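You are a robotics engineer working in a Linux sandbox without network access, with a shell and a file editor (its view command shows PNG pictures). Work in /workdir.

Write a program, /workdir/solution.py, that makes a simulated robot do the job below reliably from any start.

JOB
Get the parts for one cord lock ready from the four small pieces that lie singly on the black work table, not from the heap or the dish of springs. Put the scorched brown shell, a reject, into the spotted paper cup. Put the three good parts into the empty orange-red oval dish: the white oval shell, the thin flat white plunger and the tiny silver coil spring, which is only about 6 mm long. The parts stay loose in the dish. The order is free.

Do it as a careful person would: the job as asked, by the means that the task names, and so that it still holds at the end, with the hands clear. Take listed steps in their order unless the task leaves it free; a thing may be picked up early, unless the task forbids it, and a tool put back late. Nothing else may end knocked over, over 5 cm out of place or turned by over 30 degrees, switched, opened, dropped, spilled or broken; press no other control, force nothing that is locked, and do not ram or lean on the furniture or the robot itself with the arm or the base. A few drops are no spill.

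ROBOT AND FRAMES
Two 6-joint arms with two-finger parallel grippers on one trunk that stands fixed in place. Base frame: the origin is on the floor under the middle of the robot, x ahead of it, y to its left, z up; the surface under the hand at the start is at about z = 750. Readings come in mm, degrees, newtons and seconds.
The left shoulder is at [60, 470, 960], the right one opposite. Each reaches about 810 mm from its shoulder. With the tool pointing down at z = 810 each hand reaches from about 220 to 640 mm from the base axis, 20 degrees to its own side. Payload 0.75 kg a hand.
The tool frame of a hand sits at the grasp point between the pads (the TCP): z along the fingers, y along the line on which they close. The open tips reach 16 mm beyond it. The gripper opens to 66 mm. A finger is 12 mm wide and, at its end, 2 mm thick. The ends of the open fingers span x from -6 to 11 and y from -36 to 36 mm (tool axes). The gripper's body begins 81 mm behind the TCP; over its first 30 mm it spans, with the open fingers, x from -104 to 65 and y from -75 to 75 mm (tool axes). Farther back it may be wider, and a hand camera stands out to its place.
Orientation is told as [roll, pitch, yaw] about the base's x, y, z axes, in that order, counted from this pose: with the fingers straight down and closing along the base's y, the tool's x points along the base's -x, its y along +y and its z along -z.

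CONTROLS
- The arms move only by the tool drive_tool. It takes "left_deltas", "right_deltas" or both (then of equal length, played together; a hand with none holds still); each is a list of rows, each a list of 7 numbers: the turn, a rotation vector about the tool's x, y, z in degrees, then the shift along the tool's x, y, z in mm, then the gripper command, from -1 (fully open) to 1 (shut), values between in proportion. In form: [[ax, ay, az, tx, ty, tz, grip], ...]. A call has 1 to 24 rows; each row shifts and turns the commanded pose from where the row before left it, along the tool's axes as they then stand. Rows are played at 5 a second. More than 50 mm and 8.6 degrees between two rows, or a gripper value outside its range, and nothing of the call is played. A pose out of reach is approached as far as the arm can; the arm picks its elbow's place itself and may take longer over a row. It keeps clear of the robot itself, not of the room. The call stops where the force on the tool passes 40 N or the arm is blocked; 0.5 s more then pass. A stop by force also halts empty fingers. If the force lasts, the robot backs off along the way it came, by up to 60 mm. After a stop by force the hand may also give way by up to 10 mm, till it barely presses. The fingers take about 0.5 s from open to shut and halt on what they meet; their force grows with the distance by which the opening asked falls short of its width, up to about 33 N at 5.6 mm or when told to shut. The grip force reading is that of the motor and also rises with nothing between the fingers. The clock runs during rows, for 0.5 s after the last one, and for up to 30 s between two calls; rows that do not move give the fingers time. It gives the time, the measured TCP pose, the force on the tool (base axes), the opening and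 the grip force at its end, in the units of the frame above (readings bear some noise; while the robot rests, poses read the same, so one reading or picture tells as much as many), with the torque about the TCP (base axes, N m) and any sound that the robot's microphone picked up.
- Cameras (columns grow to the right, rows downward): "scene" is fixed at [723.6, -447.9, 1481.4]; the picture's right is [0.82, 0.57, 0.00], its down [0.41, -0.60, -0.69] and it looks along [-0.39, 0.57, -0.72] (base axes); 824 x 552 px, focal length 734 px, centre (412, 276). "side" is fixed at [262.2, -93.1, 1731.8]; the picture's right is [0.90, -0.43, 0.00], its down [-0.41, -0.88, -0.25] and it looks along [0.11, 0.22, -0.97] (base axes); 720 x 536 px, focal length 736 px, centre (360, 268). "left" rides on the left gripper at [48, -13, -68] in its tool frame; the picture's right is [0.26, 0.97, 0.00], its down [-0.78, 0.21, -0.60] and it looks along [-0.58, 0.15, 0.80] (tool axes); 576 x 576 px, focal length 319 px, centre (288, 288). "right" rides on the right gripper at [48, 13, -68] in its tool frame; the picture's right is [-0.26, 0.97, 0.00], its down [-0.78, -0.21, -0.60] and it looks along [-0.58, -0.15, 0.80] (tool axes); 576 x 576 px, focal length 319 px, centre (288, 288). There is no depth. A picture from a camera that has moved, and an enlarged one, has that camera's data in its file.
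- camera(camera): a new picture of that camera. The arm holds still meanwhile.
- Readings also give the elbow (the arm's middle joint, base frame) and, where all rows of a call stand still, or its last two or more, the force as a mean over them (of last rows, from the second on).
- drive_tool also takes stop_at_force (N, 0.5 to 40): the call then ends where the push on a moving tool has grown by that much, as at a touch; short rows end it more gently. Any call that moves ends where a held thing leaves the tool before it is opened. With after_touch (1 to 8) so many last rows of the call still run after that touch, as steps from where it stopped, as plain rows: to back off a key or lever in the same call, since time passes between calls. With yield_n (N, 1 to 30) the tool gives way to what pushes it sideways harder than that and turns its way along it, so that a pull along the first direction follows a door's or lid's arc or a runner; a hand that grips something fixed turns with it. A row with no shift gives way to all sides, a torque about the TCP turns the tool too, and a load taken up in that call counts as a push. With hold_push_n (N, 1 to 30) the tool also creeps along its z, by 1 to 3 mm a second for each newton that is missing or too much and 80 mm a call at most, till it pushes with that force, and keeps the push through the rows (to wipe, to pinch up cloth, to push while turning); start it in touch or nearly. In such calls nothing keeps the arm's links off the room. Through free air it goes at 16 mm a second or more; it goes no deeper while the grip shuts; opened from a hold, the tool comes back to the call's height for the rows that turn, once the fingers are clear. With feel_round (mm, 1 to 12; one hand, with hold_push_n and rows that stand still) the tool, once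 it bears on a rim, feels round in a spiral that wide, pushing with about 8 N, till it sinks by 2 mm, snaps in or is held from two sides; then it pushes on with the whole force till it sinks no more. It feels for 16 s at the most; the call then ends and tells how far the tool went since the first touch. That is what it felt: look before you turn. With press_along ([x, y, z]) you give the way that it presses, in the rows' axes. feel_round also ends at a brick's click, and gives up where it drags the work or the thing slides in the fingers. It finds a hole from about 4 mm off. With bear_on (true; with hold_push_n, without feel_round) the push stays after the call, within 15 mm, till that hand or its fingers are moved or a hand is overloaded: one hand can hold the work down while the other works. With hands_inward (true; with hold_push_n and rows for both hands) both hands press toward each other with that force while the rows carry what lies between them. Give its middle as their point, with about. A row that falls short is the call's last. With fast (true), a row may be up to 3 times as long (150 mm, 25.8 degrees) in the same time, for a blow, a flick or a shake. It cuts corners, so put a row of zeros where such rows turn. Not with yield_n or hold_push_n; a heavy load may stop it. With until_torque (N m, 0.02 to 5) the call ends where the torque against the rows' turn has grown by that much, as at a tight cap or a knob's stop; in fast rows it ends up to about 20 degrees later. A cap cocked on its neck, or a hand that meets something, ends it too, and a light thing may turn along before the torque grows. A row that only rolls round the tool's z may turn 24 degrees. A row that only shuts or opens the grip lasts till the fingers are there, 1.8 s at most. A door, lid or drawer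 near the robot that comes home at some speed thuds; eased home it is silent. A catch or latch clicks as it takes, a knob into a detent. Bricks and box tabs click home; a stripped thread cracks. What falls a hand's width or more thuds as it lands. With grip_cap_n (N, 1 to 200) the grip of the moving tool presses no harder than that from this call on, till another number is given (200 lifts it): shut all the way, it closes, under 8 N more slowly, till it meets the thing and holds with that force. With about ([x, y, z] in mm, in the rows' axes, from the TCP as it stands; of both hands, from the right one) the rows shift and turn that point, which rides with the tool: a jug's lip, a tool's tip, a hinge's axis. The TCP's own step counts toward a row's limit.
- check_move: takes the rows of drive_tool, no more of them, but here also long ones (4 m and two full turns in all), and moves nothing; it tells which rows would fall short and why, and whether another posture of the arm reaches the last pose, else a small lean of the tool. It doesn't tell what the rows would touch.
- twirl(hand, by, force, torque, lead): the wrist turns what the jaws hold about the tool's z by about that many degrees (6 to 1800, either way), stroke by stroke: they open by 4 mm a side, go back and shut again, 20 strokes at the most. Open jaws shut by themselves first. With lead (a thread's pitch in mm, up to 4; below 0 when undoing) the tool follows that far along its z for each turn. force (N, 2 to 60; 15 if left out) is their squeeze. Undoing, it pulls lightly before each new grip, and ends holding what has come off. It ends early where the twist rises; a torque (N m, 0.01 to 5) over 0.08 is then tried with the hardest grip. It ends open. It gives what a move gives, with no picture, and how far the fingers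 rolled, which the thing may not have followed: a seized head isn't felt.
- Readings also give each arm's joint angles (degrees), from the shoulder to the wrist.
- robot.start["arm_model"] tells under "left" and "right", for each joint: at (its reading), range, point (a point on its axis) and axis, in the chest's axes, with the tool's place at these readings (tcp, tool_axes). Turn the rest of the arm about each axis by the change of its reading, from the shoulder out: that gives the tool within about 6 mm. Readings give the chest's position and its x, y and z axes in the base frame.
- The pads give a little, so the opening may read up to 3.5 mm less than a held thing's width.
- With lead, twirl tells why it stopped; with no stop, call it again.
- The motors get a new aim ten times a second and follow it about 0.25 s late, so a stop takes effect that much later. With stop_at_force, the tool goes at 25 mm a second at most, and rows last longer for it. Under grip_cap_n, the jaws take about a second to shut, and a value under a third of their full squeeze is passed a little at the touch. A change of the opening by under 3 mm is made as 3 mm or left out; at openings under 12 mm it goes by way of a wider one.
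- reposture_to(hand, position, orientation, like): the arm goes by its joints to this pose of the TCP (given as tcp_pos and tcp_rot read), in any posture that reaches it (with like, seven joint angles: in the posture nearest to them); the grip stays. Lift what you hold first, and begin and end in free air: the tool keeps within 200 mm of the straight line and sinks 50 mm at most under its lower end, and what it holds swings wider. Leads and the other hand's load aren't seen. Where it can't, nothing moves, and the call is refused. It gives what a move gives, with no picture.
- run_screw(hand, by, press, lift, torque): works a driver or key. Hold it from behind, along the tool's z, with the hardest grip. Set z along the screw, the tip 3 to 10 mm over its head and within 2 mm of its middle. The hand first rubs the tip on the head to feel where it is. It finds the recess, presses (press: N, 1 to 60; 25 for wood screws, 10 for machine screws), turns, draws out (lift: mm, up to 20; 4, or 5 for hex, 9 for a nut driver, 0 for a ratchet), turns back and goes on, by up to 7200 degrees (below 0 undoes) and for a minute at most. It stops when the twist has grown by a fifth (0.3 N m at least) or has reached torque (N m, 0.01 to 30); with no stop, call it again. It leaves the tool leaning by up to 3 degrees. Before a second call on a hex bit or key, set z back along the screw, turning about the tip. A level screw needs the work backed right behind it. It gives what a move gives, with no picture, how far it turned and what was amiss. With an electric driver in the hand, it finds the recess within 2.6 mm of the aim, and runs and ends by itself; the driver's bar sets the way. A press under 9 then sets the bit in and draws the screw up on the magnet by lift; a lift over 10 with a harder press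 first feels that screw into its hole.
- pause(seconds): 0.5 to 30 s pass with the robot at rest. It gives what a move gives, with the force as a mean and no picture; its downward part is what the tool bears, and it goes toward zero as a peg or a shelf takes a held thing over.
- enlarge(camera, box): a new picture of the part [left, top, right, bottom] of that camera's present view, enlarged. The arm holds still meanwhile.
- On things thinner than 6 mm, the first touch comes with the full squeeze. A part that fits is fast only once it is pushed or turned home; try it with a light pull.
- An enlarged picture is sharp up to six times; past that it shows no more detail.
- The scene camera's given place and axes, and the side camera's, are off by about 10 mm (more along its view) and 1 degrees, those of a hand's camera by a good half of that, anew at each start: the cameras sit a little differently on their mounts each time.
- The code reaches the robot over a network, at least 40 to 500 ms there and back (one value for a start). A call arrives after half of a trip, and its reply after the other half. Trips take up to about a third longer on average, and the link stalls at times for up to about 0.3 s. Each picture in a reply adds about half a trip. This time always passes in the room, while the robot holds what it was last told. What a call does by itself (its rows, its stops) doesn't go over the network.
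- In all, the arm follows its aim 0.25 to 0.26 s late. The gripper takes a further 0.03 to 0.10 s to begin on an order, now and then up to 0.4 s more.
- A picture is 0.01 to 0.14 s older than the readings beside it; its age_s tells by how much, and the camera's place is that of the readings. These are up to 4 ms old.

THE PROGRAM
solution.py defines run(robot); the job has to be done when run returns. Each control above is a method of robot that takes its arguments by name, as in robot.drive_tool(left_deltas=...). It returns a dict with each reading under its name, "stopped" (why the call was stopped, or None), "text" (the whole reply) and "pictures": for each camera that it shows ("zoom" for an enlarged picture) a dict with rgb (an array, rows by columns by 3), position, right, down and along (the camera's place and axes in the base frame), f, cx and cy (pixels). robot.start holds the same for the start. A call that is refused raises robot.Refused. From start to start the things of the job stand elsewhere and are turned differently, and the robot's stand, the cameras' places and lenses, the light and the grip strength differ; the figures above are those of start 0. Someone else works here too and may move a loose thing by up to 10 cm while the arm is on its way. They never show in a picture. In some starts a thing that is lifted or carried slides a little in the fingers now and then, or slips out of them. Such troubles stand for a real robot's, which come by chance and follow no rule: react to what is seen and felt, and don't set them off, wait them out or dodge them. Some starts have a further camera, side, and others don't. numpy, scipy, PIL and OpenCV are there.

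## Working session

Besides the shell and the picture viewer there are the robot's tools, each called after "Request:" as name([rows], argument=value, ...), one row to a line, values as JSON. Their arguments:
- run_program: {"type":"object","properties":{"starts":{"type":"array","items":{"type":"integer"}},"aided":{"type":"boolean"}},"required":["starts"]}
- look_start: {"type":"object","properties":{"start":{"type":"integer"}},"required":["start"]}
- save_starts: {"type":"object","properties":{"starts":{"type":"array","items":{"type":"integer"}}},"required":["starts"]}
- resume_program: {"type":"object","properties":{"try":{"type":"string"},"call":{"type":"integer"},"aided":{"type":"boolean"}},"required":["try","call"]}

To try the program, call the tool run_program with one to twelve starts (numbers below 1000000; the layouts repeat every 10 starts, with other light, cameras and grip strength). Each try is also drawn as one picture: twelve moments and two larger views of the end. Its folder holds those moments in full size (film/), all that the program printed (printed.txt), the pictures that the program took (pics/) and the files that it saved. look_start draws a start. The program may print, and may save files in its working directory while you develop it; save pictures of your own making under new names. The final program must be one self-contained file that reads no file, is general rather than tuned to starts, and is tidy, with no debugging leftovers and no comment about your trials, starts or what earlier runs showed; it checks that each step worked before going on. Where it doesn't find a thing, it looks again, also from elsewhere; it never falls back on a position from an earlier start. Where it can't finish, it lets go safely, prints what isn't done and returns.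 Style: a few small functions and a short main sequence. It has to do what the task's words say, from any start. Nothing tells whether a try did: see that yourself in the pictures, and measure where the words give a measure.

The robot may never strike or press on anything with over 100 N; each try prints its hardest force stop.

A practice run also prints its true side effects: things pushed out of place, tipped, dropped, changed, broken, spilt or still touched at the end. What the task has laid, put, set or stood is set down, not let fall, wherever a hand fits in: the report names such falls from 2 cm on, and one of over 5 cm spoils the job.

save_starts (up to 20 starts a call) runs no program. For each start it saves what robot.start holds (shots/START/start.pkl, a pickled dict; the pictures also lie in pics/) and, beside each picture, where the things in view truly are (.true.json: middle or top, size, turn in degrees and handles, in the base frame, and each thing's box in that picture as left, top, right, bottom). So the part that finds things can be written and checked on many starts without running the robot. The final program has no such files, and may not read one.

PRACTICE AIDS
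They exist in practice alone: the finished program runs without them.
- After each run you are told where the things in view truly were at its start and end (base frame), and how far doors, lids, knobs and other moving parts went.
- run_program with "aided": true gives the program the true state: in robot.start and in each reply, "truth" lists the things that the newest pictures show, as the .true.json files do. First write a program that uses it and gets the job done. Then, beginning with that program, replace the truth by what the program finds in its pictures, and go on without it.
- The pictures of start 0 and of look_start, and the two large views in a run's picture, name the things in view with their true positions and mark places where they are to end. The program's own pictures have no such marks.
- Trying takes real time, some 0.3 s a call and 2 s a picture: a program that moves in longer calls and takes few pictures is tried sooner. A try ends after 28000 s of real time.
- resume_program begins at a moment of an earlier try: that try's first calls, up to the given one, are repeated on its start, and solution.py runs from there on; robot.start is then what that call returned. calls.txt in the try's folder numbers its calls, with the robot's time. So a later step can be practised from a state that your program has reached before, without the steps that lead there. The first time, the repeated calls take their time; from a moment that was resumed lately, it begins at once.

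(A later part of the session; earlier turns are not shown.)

```bash
cd /workdir && cat src/a_head.py src/b_vision.py
```

```text
"""Sort the four loose pieces of a cord lock: good parts into the dish, the reject into the cup.

Each arm first learns from its own camera how its readings are off. It then takes a piece under
that camera's guidance, with its fingertips on the table, and sets it down where it belongs.
Lengths are in mm, angles in degrees, places in the base frame.
"""
from collections import namedtuple

import cv2
import numpy as np
from numpy.linalg import inv, norm
from scipy import ndimage
from scipy.optimize import least_squares
from scipy.spatial.transform import Rotation

TABLE = 750.0
WORK_MIDDLE, WORK_HALF = np.array([440.0, 50.0]), 300.0
SHELF_EDGE, SHELF_HEIGHT, FAR_EDGE = 172.0, 83.0, 700.0
GOAL = {"shell": "dish", "plunger": "dish", "spring": "dish", "reject": "cup"}
THICKNESS = {"shell": 7.0, "plunger": 3.0, "spring": 3.0, "reject": 7.0}
DISH_AXES, DISH_HEIGHT, DISH_FLOOR = np.array([117.0, 69.0]), 27.0, 4.0
CUP_RIM, CUP_FOOT, CUP_HEIGHT = 36.0, 25.5, 75.0

UP = np.array([0.0, 0.0, 1.0])
DOWN = np.diag([-1.0, 1.0, -1.0])
TIP = np.array([3.0, 0.0, 16.0])  # the point between the finger ends, in the tool's axes
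TIP_HALF, FULL_OPENING = 5.5, 66.0
TIP_TO_WRIST, WRIST_REACH = 216.0, 592.0
CARRY_HEIGHT, OVER_CUP, TRAVEL_HEIGHT, CUP_SIGHT = 44.0, 102.0, 115.0, 160.0
BEARINGS = np.arange(0.0, 180.0, 3.0)

Piece = namedtuple("Piece", "name xy widths strength")  # widths: one for each of BEARINGS
Dish = namedtuple("Dish", "xy angle score")
Cup = namedtuple("Cup", "xy score")
Shot = namedtuple("Shot", "picture joints opening")
Plan = namedtuple("Plan", "cost arm tip aim opening")


class Trouble(Exception):
    """A step did not work out."""


# ---------------------------------------------------------------- geometry

def turn(vector):
    return Rotation.from_rotvec(vector, degrees=True).as_matrix()


def frame(axes, position):
    return np.vstack([np.column_stack([axes, position]), [0, 0, 0, 1]])


def placed(pose, points):
    return points @ pose[:3, :3].T + pose[:3, 3]


def heading(angle):
    return np.stack([np.cos(np.radians(angle)), np.sin(np.radians(angle))], -1)


def at_height(xy, height):
    """The points that lie so high over the table."""
    xy = np.asarray(xy, float)[..., :2]
    return np.concatenate([xy, np.full(xy.shape[:-1] + (1,), TABLE + height)], -1)


def apart(a, b):
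    return norm(np.asarray(a)[..., :2] - np.asarray(b)[..., :2], axis=-1)


def attitude(aim):
    """The tool's axes for an aim: (lean of the tip toward x, lean toward y, yaw)."""
    aim = np.asarray(aim, float)
    lean = np.stack([aim[..., 1], -aim[..., 0], 0 * aim[..., 0]], -1)
    return turn(lean) @ turn(aim[..., 2:] * UP) @ DOWN


def aim_of(axes):
    lean = axes[:2, 2] * np.degrees(np.arccos(min(-axes[2, 2], 1.0))) / (norm(axes[:2, 2]) + 1e-9)
    closing = attitude([*lean, 0]).T @ axes[:, 1]
    return np.array([*lean, np.degrees(np.arctan2(closing[0], closing[1]))])


def finger(opening, side, back):
    """Corners of a finger's cross-sections that far back from its end, counted from TIP."""
    return np.array([[x, side * (opening / 2 + y), -b] for b in back
                     for x in (-TIP_HALF - 0.38 * min(b, 72), TIP_HALF + 0.19 * b + 8 * (b > 60))
                     for y in (0.1 * b, min(1.8 + 0.46 * b, 28))])


def dish_radius(xy, dish):
    """1 on the dish's rim, 0 at its middle."""
    own = (xy[..., :2] - dish.xy) @ heading([dish.angle, dish.angle + 90]).T
    return norm(own / DISH_AXES, axis=-1)


# ---------------------------------------------------------------- seeing

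class View:
    """A picture with its camera's pose; `free` marks the pixels that no finger covers."""

    def __init__(self, picture, pose):
        self.rgb, self.f = np.ascontiguousarray(picture["rgb"]), picture["f"]
        self.centre = np.array([picture["cx"], picture["cy"]]) - 0.5
        self.position, self.axes = pose[:3, 3], pose[:3, :3]
        self.free = np.ones(self.rgb.shape[:2], np.uint8)

    def pixel(self, points):
        seen = (points - self.position) @ self.axes
        return self.centre + self.f * seen[..., :2] / np.maximum(seen[..., 2:], 1e-3)

    def hide(self, points, margin):
        """Mark a part of the hand, and that many degrees round it, as not free."""
        hull = cv2.convexHull(np.clip(self.pixel(points), -9000, 9000).astype(np.int32))
        cv2.fillPoly(self.free, [hull], 0)
        cv2.polylines(self.free, [hull], True, 0, int(2 * np.radians(margin) * self.f) + 1)

    def sample(self, image, points):
        """The image's values at a grid of points, and where these are in plain view."""
        uv = np.clip(self.pixel(points), -9, 9000).astype(np.float32)
        return (cv2.remap(image, uv, None, cv2.INTER_LINEAR, borderMode=cv2.BORDER_REPLICATE),
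                cv2.remap(self.free, uv, None, cv2.INTER_NEAREST) > 0)

    def from_above(self, middle, half, step, height):
        """A square of the level plane at that height: its picture, its seen part and its places."""
        xy = grid(middle, half, step)
        return (*self.sample(self.rgb, at_height(xy, height)), xy)


def camera_pose(picture):
    return frame(np.column_stack([picture[name] for name in ("right", "down", "along")]), picture["position"])


def grid(middle, half, step):
    line = np.arange(-half, half + step / 2, step)
    return np.stack(np.meshgrid(middle[0] + line, middle[1] + line, indexing="ij"), -1)


def disc(radius):
    return cv2.getStructuringElement(cv2.MORPH_ELLIPSE, (2 * max(1, round(radius)) + 1,) * 2)


def median(image, size):
    return cv2.medianBlur(np.ascontiguousarray(image), 2 * round(size / 2) + 1).astype(np.float32)


def lone_blobs(mask, seen, step, least, most):
    """The mask's patches of that area that are wholly in view: (window, patch, ring round it)."""
    count, labels, stats, _ = cv2.connectedComponentsWithStats(mask.astype(np.uint8))
    pad = round(8 / step)
    for i in range(1, count):
        left, top, width, height, area = stats[i]
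        if not least < area * step ** 2 < most or max(width, height) * step > 40:
            continue
        window = np.s_[max(top - pad, 0):top + height + pad, max(left - pad, 0):left + width + pad]
        patch = ndimage.binary_fill_holes(labels[window] == i)
        distance = ndimage.distance_transform_edt(~patch) * step
        ring = (distance > 2.5) & (distance < 7) & seen[window]
        if seen[window][distance < 0.8].all() and ring.sum() * step ** 2 > 40 and mask[window][ring].mean() < 0.15:
            yield window, patch, ring


def outline(view, xy, thickness):
    """Middle and widths of a flat thing whose silhouette covers these places, 2 mm over the table."""
    rise = view.position[2] - TABLE
    xy = view.position[:2] + (xy - view.position[:2]) * (rise - thickness / 2) / (rise - 2)
    along = xy @ heading(BEARINGS).T
    low, high = along.min(0), along.max(0)
    middle = np.linalg.lstsq(heading(BEARINGS), (low + high) / 2, rcond=None)[0]
    flank = 0.6 * thickness * np.abs(heading(BEARINGS) @ (middle - view.position[:2])) / rise
    return middle, high - low - flank


def plastic_pieces(view, rgb, seen, xy, step):
    """Shells and plungers: patches brighter or browner than what they lie on."""
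    ground = cv2.resize(median(rgb[::4, ::4], 12 / step), rgb.shape[1::-1])
    rise = cv2.GaussianBlur(rgb, (0, 0), 0.8) - ground
    bright = (rise > np.minimum(0.42 * ground + 14, 0.4 * (255 - ground) + 14)).any(-1)
    brown = (rise[..., 0] - rise[..., 2] > 28) & (rise[..., 1] - rise[..., 2] > 12)
    mask = cv2.morphologyEx(((bright | brown) & seen).astype(np.uint8), cv2.MORPH_CLOSE, disc(1 / step))
    for window, patch, ring in lone_blobs(mask, seen, step, 100, 620):
        red, green, blue = np.median(rgb[window][patch & (mask[window] > 0)], 0)
        around = np.median(rgb[window][ring], 0)
        widths = outline(view, xy[window][patch], 5)[1]
        if red - blue > 0.27 * red and green - blue > 0.09 * red:
            name = "reject"
        elif green > around[1] + 25 and red - blue < 0.25 * red:
            name = "plunger" if widths[(widths.argmin() + 30) % 60] < 20 else "shell"
        else:
            continue
        middle, widths = outline(view, xy[window][patch], THICKNESS[name])
        fill = patch.sum() * step ** 2 / (widths.min() * widths[(widths.argmin() + 30) % 60])
        if 12 < widths.min() < 21.5 and 17 < widths.max() < 29 and fill > 0.6:
            yield Piece(name, middle, widths, 1.0)


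def springs(view, rgb, seen, xy, step):
    """Springs: short streaks of fine glitter on a smooth ground."""
    grey = rgb.mean(-1).astype(np.uint8)
    ground = median(grey, 9 / step)
    glitter = cv2.GaussianBlur(np.abs(grey - ground) / (ground + 25), (0, 0), 0.7 / step)
    mask = (glitter > 0.045 + 1.5 * np.median(glitter[seen])) & seen
    for window, patch, ring in lone_blobs(mask, seen, step, 8, 130):
        strength = np.percentile(glitter[window][patch], 90)
        core = patch & (glitter[window] > 0.4 * strength)
        middle, widths = outline(view, xy[window][core], THICKNESS["spring"])
        calm = np.percentile(glitter[window][ring], 90)
        if widths.min() < 6.5 and 5 < widths.max() < 17 and widths.max() > 1.6 * widths.min() and strength > 3 * calm:
            yield Piece("spring", middle, widths, strength / calm)


def find_pieces(view, middle=WORK_MIDDLE, half=WORK_HALF):
    step = float(np.clip(half / 300, 0.2, 0.5))
    rgb, seen, xy = view.from_above(middle, half, step, 2)
    seen &= apart(xy, view.position) < 1.3 * (view.position[2] - TABLE) + 60
    if not seen.any():
        return []
    rgb[~seen] = np.median(rgb[seen], 0)
    plastic = list(plastic_pieces(view, rgb, seen, xy, step))
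    return plastic + [s for s in springs(view, rgb, seen, xy, step) if all(apart(s.xy, p.xy) > 16 for p in plastic)]


def find_dish(view):
    """The oval whose edge best parts red from the rest; the score is about the share of it that shows."""
    rgb, seen, xy = view.from_above(WORK_MIDDLE, WORK_HALF, 3, DISH_HEIGHT)
    red, green, blue = np.moveaxis(rgb.astype(np.float32), -1, 0)
    reddish = (red > 150) & (red - green > 12 + 0.3 * (255 - red)) & (green - blue < 0.22 * red)
    fits_inside, fits_around = np.where(reddish, 1.0, -2.0 * (green < 225)) * seen, np.where(reddish, -2.0, 1.0) * seen
    best = Dish(WORK_MIDDLE, 0, 0)
    for angle in range(0, 180, 4):
        radius = dish_radius(grid((0, 0), 141, 3), Dish(np.zeros(2), angle, 0))
        bands = (radius > 0.72) & (radius < 0.97), (radius > 1.03) & (radius < 1.2)
        score = sum(cv2.filter2D(fits, -1, band / band.sum() / 2, borderType=cv2.BORDER_CONSTANT)
                    for fits, band in zip((fits_inside, fits_around), bands))
        peak = np.unravel_index(score.argmax(), score.shape)
        best = max(best, Dish(xy[peak], angle, score[peak]), key=lambda dish: dish.score)
    return best


def dish_edge(view, dish, band):
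    """Rays, in the camera's axes, to where the picture darkens within that distance of the dish's rim."""
    around = heading(np.arange(0, 360, 6))
    outward = around / DISH_AXES / norm(around / DISH_AXES, axis=1, keepdims=True)
    own = (around * DISH_AXES)[:, None] + outward[:, None] * np.arange(-band, band, 0.25)[:, None]
    points = at_height(dish.xy + own @ heading([dish.angle, dish.angle + 90]), DISH_HEIGHT)
    red, seen = view.sample(view.rgb[..., 0].astype(np.float32), points)
    fall = -ndimage.gaussian_filter1d(red, 3, order=1) * ndimage.minimum_filter1d(seen, 17, mode="constant")
    rays = (points[np.arange(len(points)), fall.argmax(1)] - view.position)[fall.max(1) > 5]
    return rays[norm(rays[:, :2], axis=1) < -1.2 * rays[:, 2]] @ view.axes


def dish_unmoved(view, dish):
    """Whether the picture is bright just inside the rim, and darker outside it, where the rim should be."""
    own = heading(np.arange(0, 360, 3))[:, None] * (DISH_AXES + [[-9], [9]])
    points = at_height(dish.xy + own @ heading([dish.angle, dish.angle + 90]), DISH_HEIGHT)
    red, seen = view.sample(view.rgb[..., 0].astype(np.float32), points)
    inside, outside = red[seen.all(1)].T
    return ((inside > 150) & (inside > outside + 30)).sum() >= 0.66 * len(inside)


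def cup_evidence(view, xy):
    """For each place of a grid: how well a hollow rim there explains the picture, and how much of it shows."""
    pale = np.log(cv2.GaussianBlur(view.rgb[..., 1:].mean(-1).astype(np.float32), (0, 0), 0.8) + 25)
    away, hollow = xy - view.position[:2], view.sample(pale, at_height(xy, CUP_HEIGHT - 20))[0]
    total, shown = np.zeros(xy.shape[:2]), np.zeros(xy.shape[:2])
    for out in heading(np.arange(0, 360, 10)):
        inner, seen_inner = view.sample(pale, at_height(xy + (CUP_RIM - 2.3) * out, CUP_HEIGHT))
        outer, seen_outer = view.sample(pale, at_height(xy + (CUP_RIM + 2.3) * out, CUP_HEIGHT))
        wall_shows = -(away @ out) - CUP_RIM > 0.1 * (view.position[2] - TABLE - CUP_HEIGHT)
        step = np.where(wall_shows, np.abs(inner - outer) / 0.2, (inner - outer) / 0.45)
        total += (seen_inner & seen_outer) * np.clip(step, -0.3, 1) * np.clip(0.5 + 4 * (inner - hollow), 0.5, 1)
        shown += seen_inner & seen_outer
    return total / 36, shown / 36


def find_cup(views, middle=WORK_MIDDLE, half=WORK_HALF):
    for reach, step, tie in ((half, 2, 0), (5, 0.4, 0.03)):
        xy = grid(middle, reach, step)
        total, shown = np.sum([cup_evidence(view, xy) for view in views], 0)
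        score = total / np.maximum(shown, 0.6 * len(views) ** 0.75)
        middle = xy[score >= score.max() - tie].mean(0) if tie else xy.reshape(-1, 2)[score.argmax()]
    return Cup(middle, score.max())


def cup_unmoved(view, cup):
    """Whether no other place near by fits the cup's rim clearly better than its known one."""
    return find_cup([view], cup.xy, 0).score > max(0.85 * find_cup([view], cup.xy, 40).score, 0.3)


def brown_in_cup(view, cup):
    rgb, seen, xy = view.from_above(cup.xy, CUP_FOOT + 4, 0.5, 8)
    floor = seen & (apart(xy, cup.xy) < CUP_FOOT + 4)
    warmth = (rgb[floor][:, 0] - 1.0 * rgb[floor][:, 2]) / (rgb[floor][:, 0] + 20.0)
    return floor.any() and (warmth > np.median(warmth) + 0.16).sum() * 0.5 ** 2 > 60


def find_fingertips(view, tool, opening):
    """Pixels of the fingers' inner front corners, dark against the dish, by side; none if that is unclear."""
    xy = grid((TIP_HALF, 0), 40, 0.1)
    points = placed(tool, TIP + np.concatenate([xy, 0 * xy[..., :1]], -1))
    rgb, seen = view.sample(view.rgb, points)
    orange = (rgb[..., 0] > 150) & (rgb[..., 1] < 0.9 * rgb[..., 0]) & seen
    if orange.mean() < 0.15:
        return {}
    rim = max(cv2.findContours(orange.astype(np.uint8), cv2.RETR_EXTERNAL, cv2.CHAIN_APPROX_SIMPLE)[0], key=cv2.contourArea)
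    dish = cv2.erode(cv2.fillPoly(np.zeros(seen.shape, np.uint8), [cv2.convexHull(rim)], 1), disc(8)) > 0
    labels = ndimage.label((cv2.GaussianBlur(rgb[..., 0], (0, 0), 1) < 0.62 * np.median(rgb[orange][:, 0])) & dish)[0]
    tips = {}
    for side in (-1, 1):
        zone = (np.abs(xy[..., 0] - TIP_HALF) < 16) & (np.abs(side * xy[..., 1] - opening / 2 - 8) < 16) & (labels > 0)
        if zone.any():
            own = labels == np.bincount(labels[zone]).argmax()
            corner = np.unravel_index(np.where(own, xy[..., 0] - 0.4 * side * xy[..., 1], -99).argmax(), own.shape)
            if dish[corner[0] + 10:corner[0] + 30, corner[1]].sum() == 20:
                tips[side] = view.pixel(points[corner])
    return tips if len(tips) == 2 and norm(tips[1] - tips[-1]) > 20 else {}
```

```bash
cd /workdir && cat src/c_arm.py src/d_plan.py
```

```text
# ---------------------------------------------------------------- the arms

class Arm:
    """An arm with its hand camera. `errors`: the camera's shift and turn on its mount, the joints' offsets."""

    def __init__(self, robot, hand):
        self.robot, self.hand, self.side = robot, hand, 1 if hand == "left" else -1
        self.model = {key: np.array(value) for key, value in robot.start["arm_model"][hand].items()}
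        self.joint_points = self.model["point"] + robot.start["chest position"]
        self.shoulder = self.joint_points[1]
        self.errors, self.shift, self.grip, self.blind_margin = np.zeros(12), np.zeros(3), -1.0, 7.0
        self.note(robot.start)
        self.wide = robot.start["pictures"][hand]
        self.mount = inv(self.reading) @ camera_pose(self.wide)

    def note(self, reply):
        axes = Rotation.from_euler("xyz", reply[self.hand + "_tcp_rot"], degrees=True).as_matrix() @ DOWN
        self.reading = frame(axes, reply[self.hand + "_tcp_pos"])
        self.joints = np.array(reply[self.hand + "_joint angles"])
        self.opening, self.push = reply[self.hand + "_gripper_width"], reply[self.hand + "_force"][2]

    def correction(self, joints):
        """The rigid motion from where the hand is read to where it truly is."""
        ends = []
        for angles in (joints + np.insert(self.errors[6:], 2, 0), joints):
            ends.append(np.eye(4))
            for point, swing in zip(self.joint_points, turn(self.model["axis"] * (angles - self.model["at"])[:, None])):
                ends[-1] = ends[-1] @ frame(swing, point - swing @ point)
        return frame(np.eye(3), self.shift) @ ends[0] @ inv(ends[1])

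    @property
    def tool(self):
        return self.correction(self.joints) @ self.reading

    @property
    def tip(self):
        return placed(self.tool, TIP)

    @property
    def aim(self):
        return aim_of(self.tool[:3, :3])

    @property
    def height(self):
        """Of the lowest corner of the fingers, over the table."""
        corners = np.vstack([finger(self.opening, side, [0]) for side in (-1, 1)])
        return placed(self.tool, TIP + corners)[:, 2].min() - TABLE

    @property
    def holds(self):
        return self.grip == 1 and self.opening > 1

    def camera_on(self, tool):
        return tool @ self.mount @ frame(turn(self.errors[3:6]), self.errors[:3])

    def tool_in(self, shot):
        return self.correction(shot.joints) @ camera_pose(shot.picture) @ inv(self.mount)

    def view(self, shot):
        tool = self.tool_in(shot)
        view = View(shot.picture, self.camera_on(tool))
        for side in (-1, 1):
            view.hide(placed(tool, TIP + finger(shot.opening, side, (0, 52, 72))), self.blind_margin)
        return view

    def shoot(self, point=None, half=0):
        """A picture from the hand; given a point, an enlarged one of the square round it."""
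        if point is None:
            return Shot(self.robot.camera(camera=self.hand)["pictures"][self.hand], self.joints, self.opening)
        view, limit = View(self.wide, self.camera_on(self.tool)), len(self.wide["rgb"])
        size = int(np.clip(2.4 * half * view.f / norm(point - view.position), limit / 6, limit))
        corner = [int(c) for c in np.clip(view.pixel(point) - size / 2, 0, limit - size)]
        reply = self.robot.enlarge(camera=self.hand, box=corner + [c + size for c in corner])
        return Shot(reply["pictures"]["zoom"], self.joints, self.opening)

    def drive(self, poses):
        """Shift the commanded pose as the tool would shift through these poses."""
        steps = [inv(a) @ b for a, b in zip(poses, poses[1:])]
        rows = [[*Rotation.from_matrix(s[:3, :3]).as_rotvec(degrees=True), *s[:3, 3], self.grip] for s in steps]
        for first in range(0, len(rows), 24):
            reply = self.robot.drive_tool(**{self.hand + "_deltas": np.array(rows[first:first + 24]).tolist()})
            self.note(reply)
            if reply["stopped"]:
                raise Trouble(f"the {self.hand} arm was stopped: {reply['stopped']}")

    def step(self, tip, aim):
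        """Command the whole way from the present pose to that one, in a straight line."""
        way, swing = tip - self.tip, aim - self.aim
        shares = np.linspace(0, 1, int(max(norm(way) / 28, norm(swing) / 6)) + 2)[:, None]
        axes = self.reading[:3, :3] @ self.tool[:3, :3].T @ attitude(self.aim + shares * swing)
        self.drive([frame(a, p - a @ TIP) for a, p in zip(axes, shares * way)])

    def go(self, tip, aim, within=20):
        """Take the fingertips there, making up for what the soft joints fall short."""
        for _ in range(6):
            self.step(tip, aim)
            if norm(self.tip - tip) < within:
                return

    def rise(self, height):
        if self.tip[2] < TABLE + height - 5:
            self.go(at_height(self.tip, height), self.aim, within=9)

    def travel(self, xy, aim, height=TRAVEL_HEIGHT):
        self.rise(min(height, TRAVEL_HEIGHT))
        self.go(at_height(xy, height), aim)

    def park(self):
        if apart(self.tip, (300, 420 * self.side)) > 40:
            self.travel((300, 420 * self.side), np.zeros(3), 220)

    def set_opening(self, opening):
        self.grip = float(np.clip(1 - 2 * opening / FULL_OPENING, -1, 1))
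        self.drive([self.reading] * 3)

    def sink(self, xy, aim, floor, gap=-np.inf):
        """Go down over that place in short steps till the hand is within that gap of the floor, or touches."""
        friction = []
        for _ in range(40):
            height = self.height
            if height < floor + gap:
                return
            drop = np.clip((height - floor) / 3, 2.5, 9)
            self.step(np.append(xy, self.tip[2] - drop), aim)
            if self.height < height - 0.6 * drop:
                friction.append(self.push)
            elif self.push > (max(np.median(friction) + 3, 9) if friction else 14):
                return self.raise_shoulder(lambda: self.push < 2.5)
        raise Trouble("the fingertips did not come to rest")

    def raise_shoulder(self, enough):
        """Move the shoulder alone: it gives way last, so in a straight rise the wrist would drag the fingers."""
        axis = turn(self.model["axis"][0] * (self.joints[0] - self.model["at"][0])) @ -self.model["axis"][1]
        swing = turn(0.4 * axis)
        for _ in range(14):
            if not enough():
                self.drive([self.reading, frame(swing, self.shoulder - swing @ self.shoulder) @ self.reading])

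    def lift_off(self):
        resting = self.joints[1]
        self.raise_shoulder(lambda: self.joints[1] < resting - 0.25)


# ---------------------------------------------------------------- choosing how to hold the hand

YAW, PITCH, ROLL = (a.ravel() for a in np.meshgrid(range(-162, 163, 6), range(-40, 41, 4), range(-24, 25, 6)))
AIMS = np.column_stack([PITCH[:, None] * heading(YAW) + ROLL[:, None] * heading(YAW + 90), YAW])
AXES = attitude(AIMS)
UPRIGHT = (PITCH / 10) ** 2 + (ROLL / 7) ** 2


def hand_points(opening):
    """The fingers, the hand's body and its camera's line of sight, counted from TIP."""
    fingers = [finger(opening, side, (0, 7, 14, 21, 28, 35, 42, 52, 64, 80)) for side in (-1, 1)]
    body = [[x, y, -97] for x in np.linspace(-107, 62, 6) for y in np.linspace(-75, 75, 5)]
    camera = [[x, y, z] for x, z in ((45, -78), (64, -88)) for y in (-25, 25)]
    return np.vstack([*fingers, body, camera, np.linspace([0, 0, 0], [45, 0, -84], 8)])


def clearance(points, bench, ignore, into_cup=False):
    """About how far each set of points stays from the things on the bench."""
    x, height = points[..., 0], points[..., 2] - TABLE
    gaps = [np.maximum(x - SHELF_EDGE, height - SHELF_HEIGHT), (FAR_EDGE - x) / 4 + 8]
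    for name, thing in bench.items():
        distance = apart(points, thing.xy)
        if name == "dish":
            radius = dish_radius(points, thing) + 1e-6
            wall = np.maximum(radius - 1, 0.62 + 0.008 * height - radius) * distance / radius
            gaps.append(np.maximum(wall, height - DISH_HEIGHT))
        elif name == "cup":
            inside = np.interp(height, (0, CUP_HEIGHT), (CUP_FOOT, CUP_RIM - 2)) - distance
            gaps.append(np.maximum(inside if into_cup else distance - CUP_RIM, height - CUP_HEIGHT))
        elif name != ignore:
            gaps.append(np.maximum(distance - thing.widths.max() / 2, height - THICKNESS[name]) + 4)
    return np.min(gaps, axis=0).min(-1)


def best_plan(arm, bench, point, cost, opening, offset=(0, 0, 0), ignore=None, into_cup=False):
    """The cheapest reachable attitude that has the point at `offset` from the fingertips (tool axes)."""
    tips = point - AXES @ offset
    wrists = tips - TIP_TO_WRIST * AXES[:, :, 2] - arm.shoulder
    twist = YAW - np.degrees(np.arctan2(wrists[:, 1], wrists[:, 0]))
    slack = WRIST_REACH - norm(wrists, axis=1)
    cost = cost + 0.02 * np.abs(YAW - arm.aim[2]) + 0.01 * np.abs(twist) + 0.004 * np.maximum(47 - slack, 0) ** 2
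    usable = np.flatnonzero((slack > 0) & (np.abs(twist) < 160))
    usable = usable[np.argsort(cost[usable])[:2500]]
    if not len(usable):
        return Plan(np.inf, arm, point, arm.aim, opening)
    points = tips[usable, None] + hand_points(opening) @ AXES[usable].transpose(0, 2, 1)
    gap = clearance(points, bench, ignore, into_cup)
    cost = cost[usable] + (6 * np.maximum(5 - gap, 0) ** 2 if into_cup else 0.5 * np.maximum(9 - gap, 0) ** 2)
    cost[gap < -4] = np.inf
    best = usable[cost.argmin()]
    return Plan(cost.min(), arm, tips[best], AIMS[best], opening)


def cheapest(plans):
    return min(plans, key=lambda plan: plan.cost)


def reachable(plan):
    if plan.cost == np.inf:
        raise Trouble("the place is out of reach")
    return plan


def floor_under(xy, bench):
    return DISH_FLOOR if dish_radius(xy, bench["dish"]) < 0.85 else 0.0


def plan_grasp(arm, bench, name):
    """Upright and across the piece's narrow side; the thinner the piece, the more that matters."""
    piece = bench[name]
    width = piece.widths[(YAW + 90) % 180 // 3]
    cost = (UPRIGHT + (ROLL / 3) ** 2 + 1.6 * (width - width.min())) * 7 / THICKNESS[name]
    point = at_height(piece.xy, floor_under(piece.xy, bench))
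    return cheapest(best_plan(arm, bench, point, cost + 3 * (14 - slack) + 99 * (width > width.min() + extra),
                              width.min() + extra + slack, ignore=name)
                    for extra, slack in ((1.5, 14), (1.5, 9), (7, 13)))


def plan_release(arm, bench, name, opening):
    """On the dish's floor, each part in a place of its own, or as deep in the cup as the fingers go."""
    if name == "reject":
        rim = at_height(bench["cup"].xy, CUP_HEIGHT)
        return cheapest(best_plan(arm, bench, rim, 0.2 * UPRIGHT + 45 + length * AXES[:, 2, 2], opening + 5,
                                  length * np.array([-0.095, 0, -1]), name, True) for length in range(14, 45, 3))
    dish = bench["dish"]
    place = dish.xy + {"shell": 36, "spring": 0, "plunger": -36}[name] * heading(dish.angle)
    return best_plan(arm, bench, at_height(place, DISH_FLOOR), UPRIGHT, opening + 9, ignore=name)


def above(plan, height):
    """Where the fingertips are at that height when they are drawn back along the fingers."""
    along = attitude(plan.aim)[:, 2]
    return plan.tip + along * (TABLE + height - plan.tip[2]) / along[2]
```

```bash
cd /workdir && cat src/e_look.py src/f_job.py; cat dev/hook.py dev/build.sh
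```

```text
# ---------------------------------------------------------------- looking round

LIKELY_ERRORS = np.array([5, 5, 10, 0.6, 0.6, 0.6, 0.8, 0.6, 0.6, 2.5, 2, 4])
SURVEY = (  # for the left arm: x and y of the place looked at, its distance from the fingertips, the yaw
    (290, 130, 190, 0), (400, 40, 180, 50), (580, 190, 210, 20), (500, 110, 200, -20), (440, 0, 170, -50),
    (380, 30, 160, -110), (285, -20, 160, -10))


def clear_way(arms, arm):
    for other in arms:
        if other is not arm:
            other.park()


def hover(arm, point, offset, cost=UPRIGHT):
    """Hold the hand high, with the point at that offset from the fingertips (tool axes)."""
    low = np.maximum(TABLE + 100 - (point - AXES @ offset)[:, 2], 0)
    plan = reachable(best_plan(arm, {}, point, cost + low, arm.opening, offset))
    arm.travel(plan.tip, plan.aim, plan.tip[2] - TABLE)


def along_dish(dish):
    """The cost of each attitude for a look at the dish, which fits the picture best when it lies across it."""
    return UPRIGHT + 30 * heading(YAW - dish.angle)[:, 0] ** 2


def survey(arm, first=None):
    """Shots from all round the table, with the fingers out of the way; first of that place, if one is given."""
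    if not arm.holds:
        arm.set_opening(FULL_OPENING)
    extra = [] if first is None else [(first[0], arm.side * first[1], 200, yaw) for yaw in (-30, 60, -120)]
    for x, y, distance, yaw in [*extra, *SURVEY]:
        point = at_height((x, arm.side * y), 0)
        if apart(point, arm.shoulder) < 740:
            hover(arm, point, (0, 0, distance), UPRIGHT + np.abs(YAW - arm.side * yaw))
            yield arm.shoot()


def fit_errors(arm, dish, shots, band, fingertips=None):
    """Choose the arm's errors so that all shots agree on the dish's rim and on the fingertips."""
    edges = [(shot, dish_edge(arm.view(shot), dish, band)) for shot in shots]

    def off_rim(x):
        arm.errors, oval, off = x[:12], Dish(x[12:14], x[14], 0), []
        for shot, rays in edges:
            pose = arm.camera_on(arm.tool_in(shot))
            rays = rays @ pose[:3, :3].T
            points = pose[:3, 3] + rays * (TABLE + DISH_HEIGHT - pose[2, 3]) / rays[:, 2:]
            off.append(apart(points, oval.xy) * (1 - 1 / dish_radius(points, oval)))
        return np.concatenate(off)

    def misfit(x):
        off = [np.arcsinh(off_rim(x) * 8 / band) / 2, x[:12] / LIKELY_ERRORS]
        if fingertips:
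            shot, found = fingertips
            view = View(shot.picture, arm.camera_on(np.eye(4)))
            off += [view.pixel(TIP + [TIP_HALF, side * shot.opening / 2, 0]) - found[side] for side in found]
        return np.concatenate(off)

    x = least_squares(misfit, [*arm.errors, *dish.xy, dish.angle], ftol=1e-4, max_nfev=30).x
    close = np.abs(off_rim(x)) < 1.5
    return Dish(x[12:14], x[14], close.sum() / max(len(close), 120))


def sight_fingertips(arm, dish):
    """Picture the fingertips with the dish behind them."""
    arm.set_opening(30)
    hover(arm, at_height(dish.xy, DISH_FLOOR), (-52, 15 * arm.side, 115), along_dish(dish))
    shot = arm.shoot(arm.tip, 30)
    tool = arm.tool_in(shot)
    return shot, find_fingertips(View(shot.picture, arm.camera_on(tool)), tool, shot.opening)


def calibrate(arm):
    """Survey the table and learn the arm's errors from it; gives the dish and the shots."""
    for _ in range(3):
        arm.errors = np.zeros(12)
        shots = list(survey(arm))
        dish = max((find_dish(arm.view(shot)) for shot in shots), key=lambda dish: dish.score)
        for band in (45, 15, 5):
            dish = fit_errors(arm, dish, shots, band)
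        if dish.score > 0.6:
            shot, found = sight_fingertips(arm, dish)
            if found:
                arm.blind_margin = 1.2
                return fit_errors(arm, dish, shots, 5, (shot, found)), shots
    raise Trouble(f"the {arm.hand} hand's camera cannot make out the dish or its own fingers")


def take_stock(arms):
    """Calibrate both arms to one frame; gives the bench: each thing as last seen, by its name."""
    bench, views = {}, []
    for arm in arms:
        clear_way(arms, arm)
        dish, shots = calibrate(arm)
        if "dish" in bench and apart(dish.xy, bench["dish"].xy) < 25:
            arm.shift[:2] = bench["dish"].xy - dish.xy
        bench["dish"] = dish._replace(xy=dish.xy + arm.shift[:2])
        views += [arm.view(shot) for shot in shots]
    pieces = [piece for view in views for piece in find_pieces(view)]
    for name in {piece.name for piece in pieces}:
        same = [piece for piece in pieces[::-1] if piece.name == name]
        bench[name] = max(same, key=lambda p: sum(q.strength for q in same if apart(p.xy, q.xy) < 12))
    bench["cup"] = find_cup(views[-len(SURVEY):])
    return bench


def close_look(arm, name, xy, half=32):
    """That piece as an enlarged picture shows it near that place, or None."""
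    view = arm.view(arm.shoot(at_height(xy, 2), half))
    return min((p for p in find_pieces(view, xy, 1.3 * half) if p.name == name),
               key=lambda p: apart(p.xy, xy), default=None)


def spot(arm, view, name):
    """That thing as this view shows it, or None."""
    if name == "dish":
        dish = find_dish(view)
        return dish if dish.score > 0.42 else None
    if name == "cup":
        cup = find_cup([view])
        return cup if cup.score > 0.7 else None
    likely = sorted((p for p in find_pieces(view) if p.name == name), key=lambda p: -p.strength)
    return next(filter(None, (close_look(arm, name, p.xy) for p in likely[:3])), None)


def search(arms, bench, name):
    """Look for a thing from over its last known place, then from all round the table."""
    last = bench[name].xy if name in bench else WORK_MIDDLE
    for arm in sorted(arms, key=lambda arm: apart(arm.shoulder, last)):
        clear_way(arms, arm)
        for shot in survey(arm, last):
            thing = spot(arm, arm.view(shot), name)
            if thing:
                bench[name] = thing
                return
    raise Trouble(f"the {name} is nowhere to be seen")


def look_again(arm, bench, name):
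    """Note where a piece is now; False if it is no longer near its last known place."""
    piece = close_look(arm, name, bench[name].xy)
    bench[name] = piece or bench[name]
    return bool(piece)


def glance_round(arm, bench):
    """Note where the dish and the cup stand, if they show at a new place near the old one."""
    view = arm.view(arm.shoot())
    for name in ("dish", "cup"):
        seen = spot(arm, view, name)
        if seen and 15 < apart(seen.xy, bench[name].xy) < 120:
            bench[name] = seen


def look_into(arms, bench, name):
    """Hold a camera squarely over the dish or the cup and note where that stands; gives the arm and its view."""
    for _ in range(3):
        known = bench[name]
        arm = min(arms, key=lambda arm: apart(arm.shoulder, known.xy) + (name == "dish") * abs(arm.tip[1]))
        clear_way(arms, arm)
        arm.set_opening(FULL_OPENING)
        if name == "dish":
            hover(arm, at_height(known.xy, 0), (10, 0, 170), along_dish(known))
        else:
            sight = AXES @ ([-15, 0, 150] + TIP - arm.mount[:3, 3])
            slant = norm(sight[:, :2], axis=1) / norm(sight[0])
            hover(arm, at_height(known.xy, 0), (-15, 0, 150), 0.2 * UPRIGHT + 60 * slant)
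        view = arm.view(arm.shoot())
        seen = spot(arm, view, name)
        if seen:
            bench[name] = seen
            if apart(seen.xy, known.xy) < 20:
                return arm, view
        else:
            search(arms, bench, name)
    raise Trouble(f"the {name} does not show from above")


# ---------------------------------------------------------------- the job

def in_dish(bench, name):
    return name in bench and dish_radius(bench[name].xy, bench["dish"]) < 0.9


def in_place(arms, bench, name):
    """Look whether the piece lies where it belongs."""
    arm, view = look_into(arms, bench, GOAL[name])
    if name == "reject":
        return brown_in_cup(view, bench["cup"])
    return in_dish(bench, name) and look_again(arm, bench, name) and in_dish(bench, name)


def reach_for(arms, bench, name):
    """Bring the better placed hand down round the piece; gives the plan that it followed."""
    arm = min(arms, key=lambda arm: plan_grasp(arm, bench, name).cost + plan_release(arm, bench, name, 17).cost)
    clear_way(arms, arm)
    plan = reachable(plan_grasp(arm, bench, name))
    arm.set_opening(plan.opening)
    arm.travel(above(plan, TRAVEL_HEIGHT), plan.aim)
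    glance_round(arm, bench)
    if look_again(arm, bench, name):
        plan = reachable(plan_grasp(arm, bench, name))
        arm.set_opening(plan.opening)
        arm.go(above(plan, 100), plan.aim)
        arm.go(above(plan, CARRY_HEIGHT), plan.aim, within=6)
        if look_again(arm, bench, name) and apart(bench[name].xy, plan.tip) < 10:
            arm.sink(bench[name].xy, plan.aim, floor_under(bench[name].xy, bench))
            return plan
    raise Trouble(f"the {name} is not where it was")


def take(arm, name):
    arm.set_opening(0)
    arm.lift_off()
    arm.rise(CARRY_HEIGHT)
    if not arm.holds:
        raise Trouble(f"the {name} is not in the fingers")


def carry(arm, bench, name, plan, height):
    """Go over the plan's place at that height, or higher if something stands in the way."""
    shares = np.linspace(0, 1, 20)[:, None]
    tips = arm.tip + shares * (above(plan, height) - arm.tip)
    axes = attitude(arm.aim + shares * (plan.aim - arm.aim))
    swept = at_height(tips, height)[:, None] + hand_points(arm.opening) @ axes.transpose(0, 2, 1)
    if clearance(swept, bench, name).min() < 10:
        height = max(height, OVER_CUP)
    arm.travel(above(plan, height), plan.aim, height)


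def set_down(arm, bench, plan):
    arm.sink(plan.tip[:2], plan.aim, floor_under(plan.tip, bench), gap=4)
    arm.set_opening(plan.opening)
    arm.lift_off()


def put_in_dish(arm, bench, name):
    """Set the piece down in the dish; False if the dish is not where it was."""
    plan = reachable(plan_release(arm, bench, name, arm.opening))
    carry(arm, bench, name, plan, CARRY_HEIGHT)
    if not dish_unmoved(arm.view(arm.shoot()), bench["dish"]):
        return False
    set_down(arm, bench, plan)
    return True


def put_in_cup(arm, bench, name):
    """Let the piece go deep in the cup; False if the cup is not where it was."""
    carry(arm, bench, name, reachable(plan_release(arm, bench, name, arm.opening)), CUP_SIGHT)
    cup = find_cup([arm.view(arm.shoot())], bench["cup"].xy, 12)
    if cup.score < 0.6:
        return False
    bench["cup"] = cup
    plan = reachable(plan_release(arm, bench, name, arm.opening))
    way = [above(plan, height) for height in np.linspace(OVER_CUP, plan.tip[2] - TABLE, 7)]
    arm.go(way[0], plan.aim, within=4)
    if not cup_unmoved(arm.view(arm.shoot()), cup):
        return False
    for tip in way[1:]:
        arm.go(tip, plan.aim, within=4)
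    arm.set_opening(plan.opening)
    arm.lift_off()
    for tip in way[-3::-1]:
        arm.go(tip, plan.aim, within=6)
    return True


def move(arms, bench, name):
    """Take a piece to where it belongs; if that fails while it is held, lay it back."""
    grasp = reach_for(arms, bench, name)
    arm = grasp.arm
    try:
        take(arm, name)
        for _ in range(3):
            if (put_in_cup if name == "reject" else put_in_dish)(arm, bench, name):
                break
            search([arm], bench, GOAL[name])
    finally:
        if arm.holds:
            carry(arm, bench, name, grasp, CARRY_HEIGHT)
            set_down(arm, bench, grasp)
        bench[name] = bench[name]._replace(xy=arm.tip[:2])
        arm.rise(TRAVEL_HEIGHT)


def settle(arms, bench, name):
    """Work on one piece till it is seen in its place; False if that does not come about."""
    for attempt in range(6):
        try:
            if in_place(arms, bench, name):
                return True
            if attempt or name not in bench:
                search(arms, bench, name)
            if name == "reject" or not in_dish(bench, name):
                move(arms, bench, name)
        except Trouble as trouble:
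            print(f"With the {name}: {trouble}.")
    return False


def run(robot):
    arms, undone = [Arm(robot, "right"), Arm(robot, "left")], list(THICKNESS)
    try:
        bench = take_stock(arms)
        for _ in range(2):  # the second round makes sure that everything has stayed in place
            undone = [name for name in THICKNESS if not settle(arms, bench, name)]
    except (Trouble, robot.Refused) as trouble:
        print(f"Giving up: {trouble}.")
    for arm in arms:
        arm.park()
    print("Not in place: " + ", ".join(undone) if undone else "All four pieces are in place.")


# ---- dev hook
import pickle as _pk, time as _tm, traceback as _tb
np.set_printoptions(precision=1, suppress=True, linewidth=220)
_F = open('log.txt', 'w'); _SH = []; _S = {'n': 0, 't': 0, 'truth': {}}
_NM = {'scorched reject shell': 'reject', 'cord lock shell': 'shell', 'cord lock plunger': 'plunger', 'orange dish': 'dish', 'spotted paper cup': 'cup', 'small spring': 'spring'}
def _log(*a): print(_S['n'], f"{_S['t']:.0f}s", *a, file=_F, flush=True)
def _short(v):
    if isinstance(v, Piece): return f"{v.name}{v.xy} w{v.widths.min():.1f}@{3*v.widths.argmin()}/{v.widths.max():.1f} s{v.strength:.1f} err{v.xy-_S['truth'][v.name][:2] if v.name in _S['truth'] else ''}"
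    if isinstance(v, (Dish, Cup)):
        n = type(v).__name__.lower(); return f"{n}{v.xy} {getattr(v,'angle','')} s{v.score:.2f} err{v.xy-_S['truth'][n][:2] if n in _S['truth'] else ''}"
    if isinstance(v, Plan): return f"plan {v.arm.hand} c{v.cost:.1f} tip{v.tip} aim{v.aim} o{v.opening:.1f}"
    if isinstance(v, Arm): return v.hand
    if isinstance(v, (str, int, float, bool, np.bool_)) or v is None: return str(v)
    return ''
class _Rob:
    def __init__(s, r): s.r = r; s.start = r.start; s.Refused = r.Refused; s.seen(r.start)
    def seen(s, rep):
        _S['t'] = rep.get('time', _S['t']); _S['rep'] = rep
        for t in rep.get('truth') or []:
            if t['name'] in _NM and t['centre'][1] > -330:
                k, c = _NM[t['name']], np.array(t['centre'], float)
                if k in _S['truth'] and apart(c, _S['truth'][k]) > 12: _log('TRUTH', k, _S['truth'][k], '->', c)
                _S['truth'][k] = c
    def __getattr__(s, k):
        def f(**kw):
            rep = getattr(s.r, k)(**kw); _S['n'] += 1; s.seen(rep)
            if rep.get('stopped'): _log('STOPPED', rep['stopped'][:200])
            return rep
        return f
def _wrap(name):
    f = globals()[name]
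    def g(*a, **k):
        t0 = _tm.process_time()
        try: r = f(*a, **k)
        except Trouble as e: _log(name, *filter(None, map(_short, a)), 'TROUBLE', e); raise
        _log(name, *filter(None, map(_short, a)), '->', _short(r), f'cpu{_tm.process_time()-t0:.1f}')
        if name == 'fit_errors': _log('  errors', a[0].errors)
        if name == 'take_stock':
            for v in r.values(): _log('  ', _short(v))
        return r
    globals()[name] = g
for _n in ('fit_errors', 'calibrate', 'sight_fingertips', 'close_look', 'spot', 'search', 'plan_grasp', 'plan_release', 'take_stock', 'reach_for', 'take', 'put_in_cup', 'put_in_dish', 'settle', 'in_place', 'brown_in_cup', 'dish_unmoved', 'cup_unmoved', 'look_into', 'find_cup'):
    if _n in globals(): _wrap(_n)
_step, _shoot, _open = Arm.step, Arm.shoot, Arm.set_opening
def _step2(s, tip, aim):
    _step(s, tip, aim); _log('    step', s.hand[0], 'to', tip, aim, 'err', s.tip - tip, s.aim - aim, f'h{s.height:.1f}', 'f', np.array(_S['rep'][s.hand + '_force']), f'w{s.opening}')
def _shoot2(s, *a):
    sh = _shoot(s, *a); _log('    shot', s.hand[0], len(_SH), *a)
    _SH.append(dict(n=_S['n'], hand=s.hand, pic={k: v for k, v in sh.picture.items() if k != 'rgb'}, joints=sh.joints, opening=sh.opening, truth=dict(_S['truth']), args=a, errors=s.errors.copy(), shift=s.shift.copy(), margin=s.blind_margin)); return sh
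def _open2(s, o):
    _open(s, o); _log('    open', s.hand[0], f'{o:.1f}', '->', s.opening, _S['rep'][s.hand + '_finger_force'], f'h{s.height:.1f}')
    if o == 0 and globals().get('_PEEK'): s.shoot(s.tip, 16)
Arm.step, Arm.shoot, Arm.set_opening = _step2, _shoot2, _open2
_lift = Arm.raise_shoulder
def _lift2(s, e):
    t = s.tip; n = _S['n']; _lift(s, e); _log('    lift', s.tip - t, _S['n'] - n, f'push{s.push:.1f}')
Arm.raise_shoulder = _lift2
_run = run; _PEEK = False
def run(robot):
    try: _run(_Rob(robot))
    except Exception: _log(_tb.format_exc()); print(_tb.format_exc()[-600:])
    st = {k: v for k, v in robot.start.items() if k != 'pictures'}
    st['pictures'] = {c: {k: v for k, v in p.items() if k != 'rgb'} for c, p in robot.start['pictures'].items()}
    _pk.dump((st, _SH), open('shots.pkl', 'wb'))
cd /workdir; cat src/*.py > solution.py; [ "$1" = final ] || cat dev/hook.py >> solution.py; python3 -m py_compile solution.py && wc -l solution.py
```

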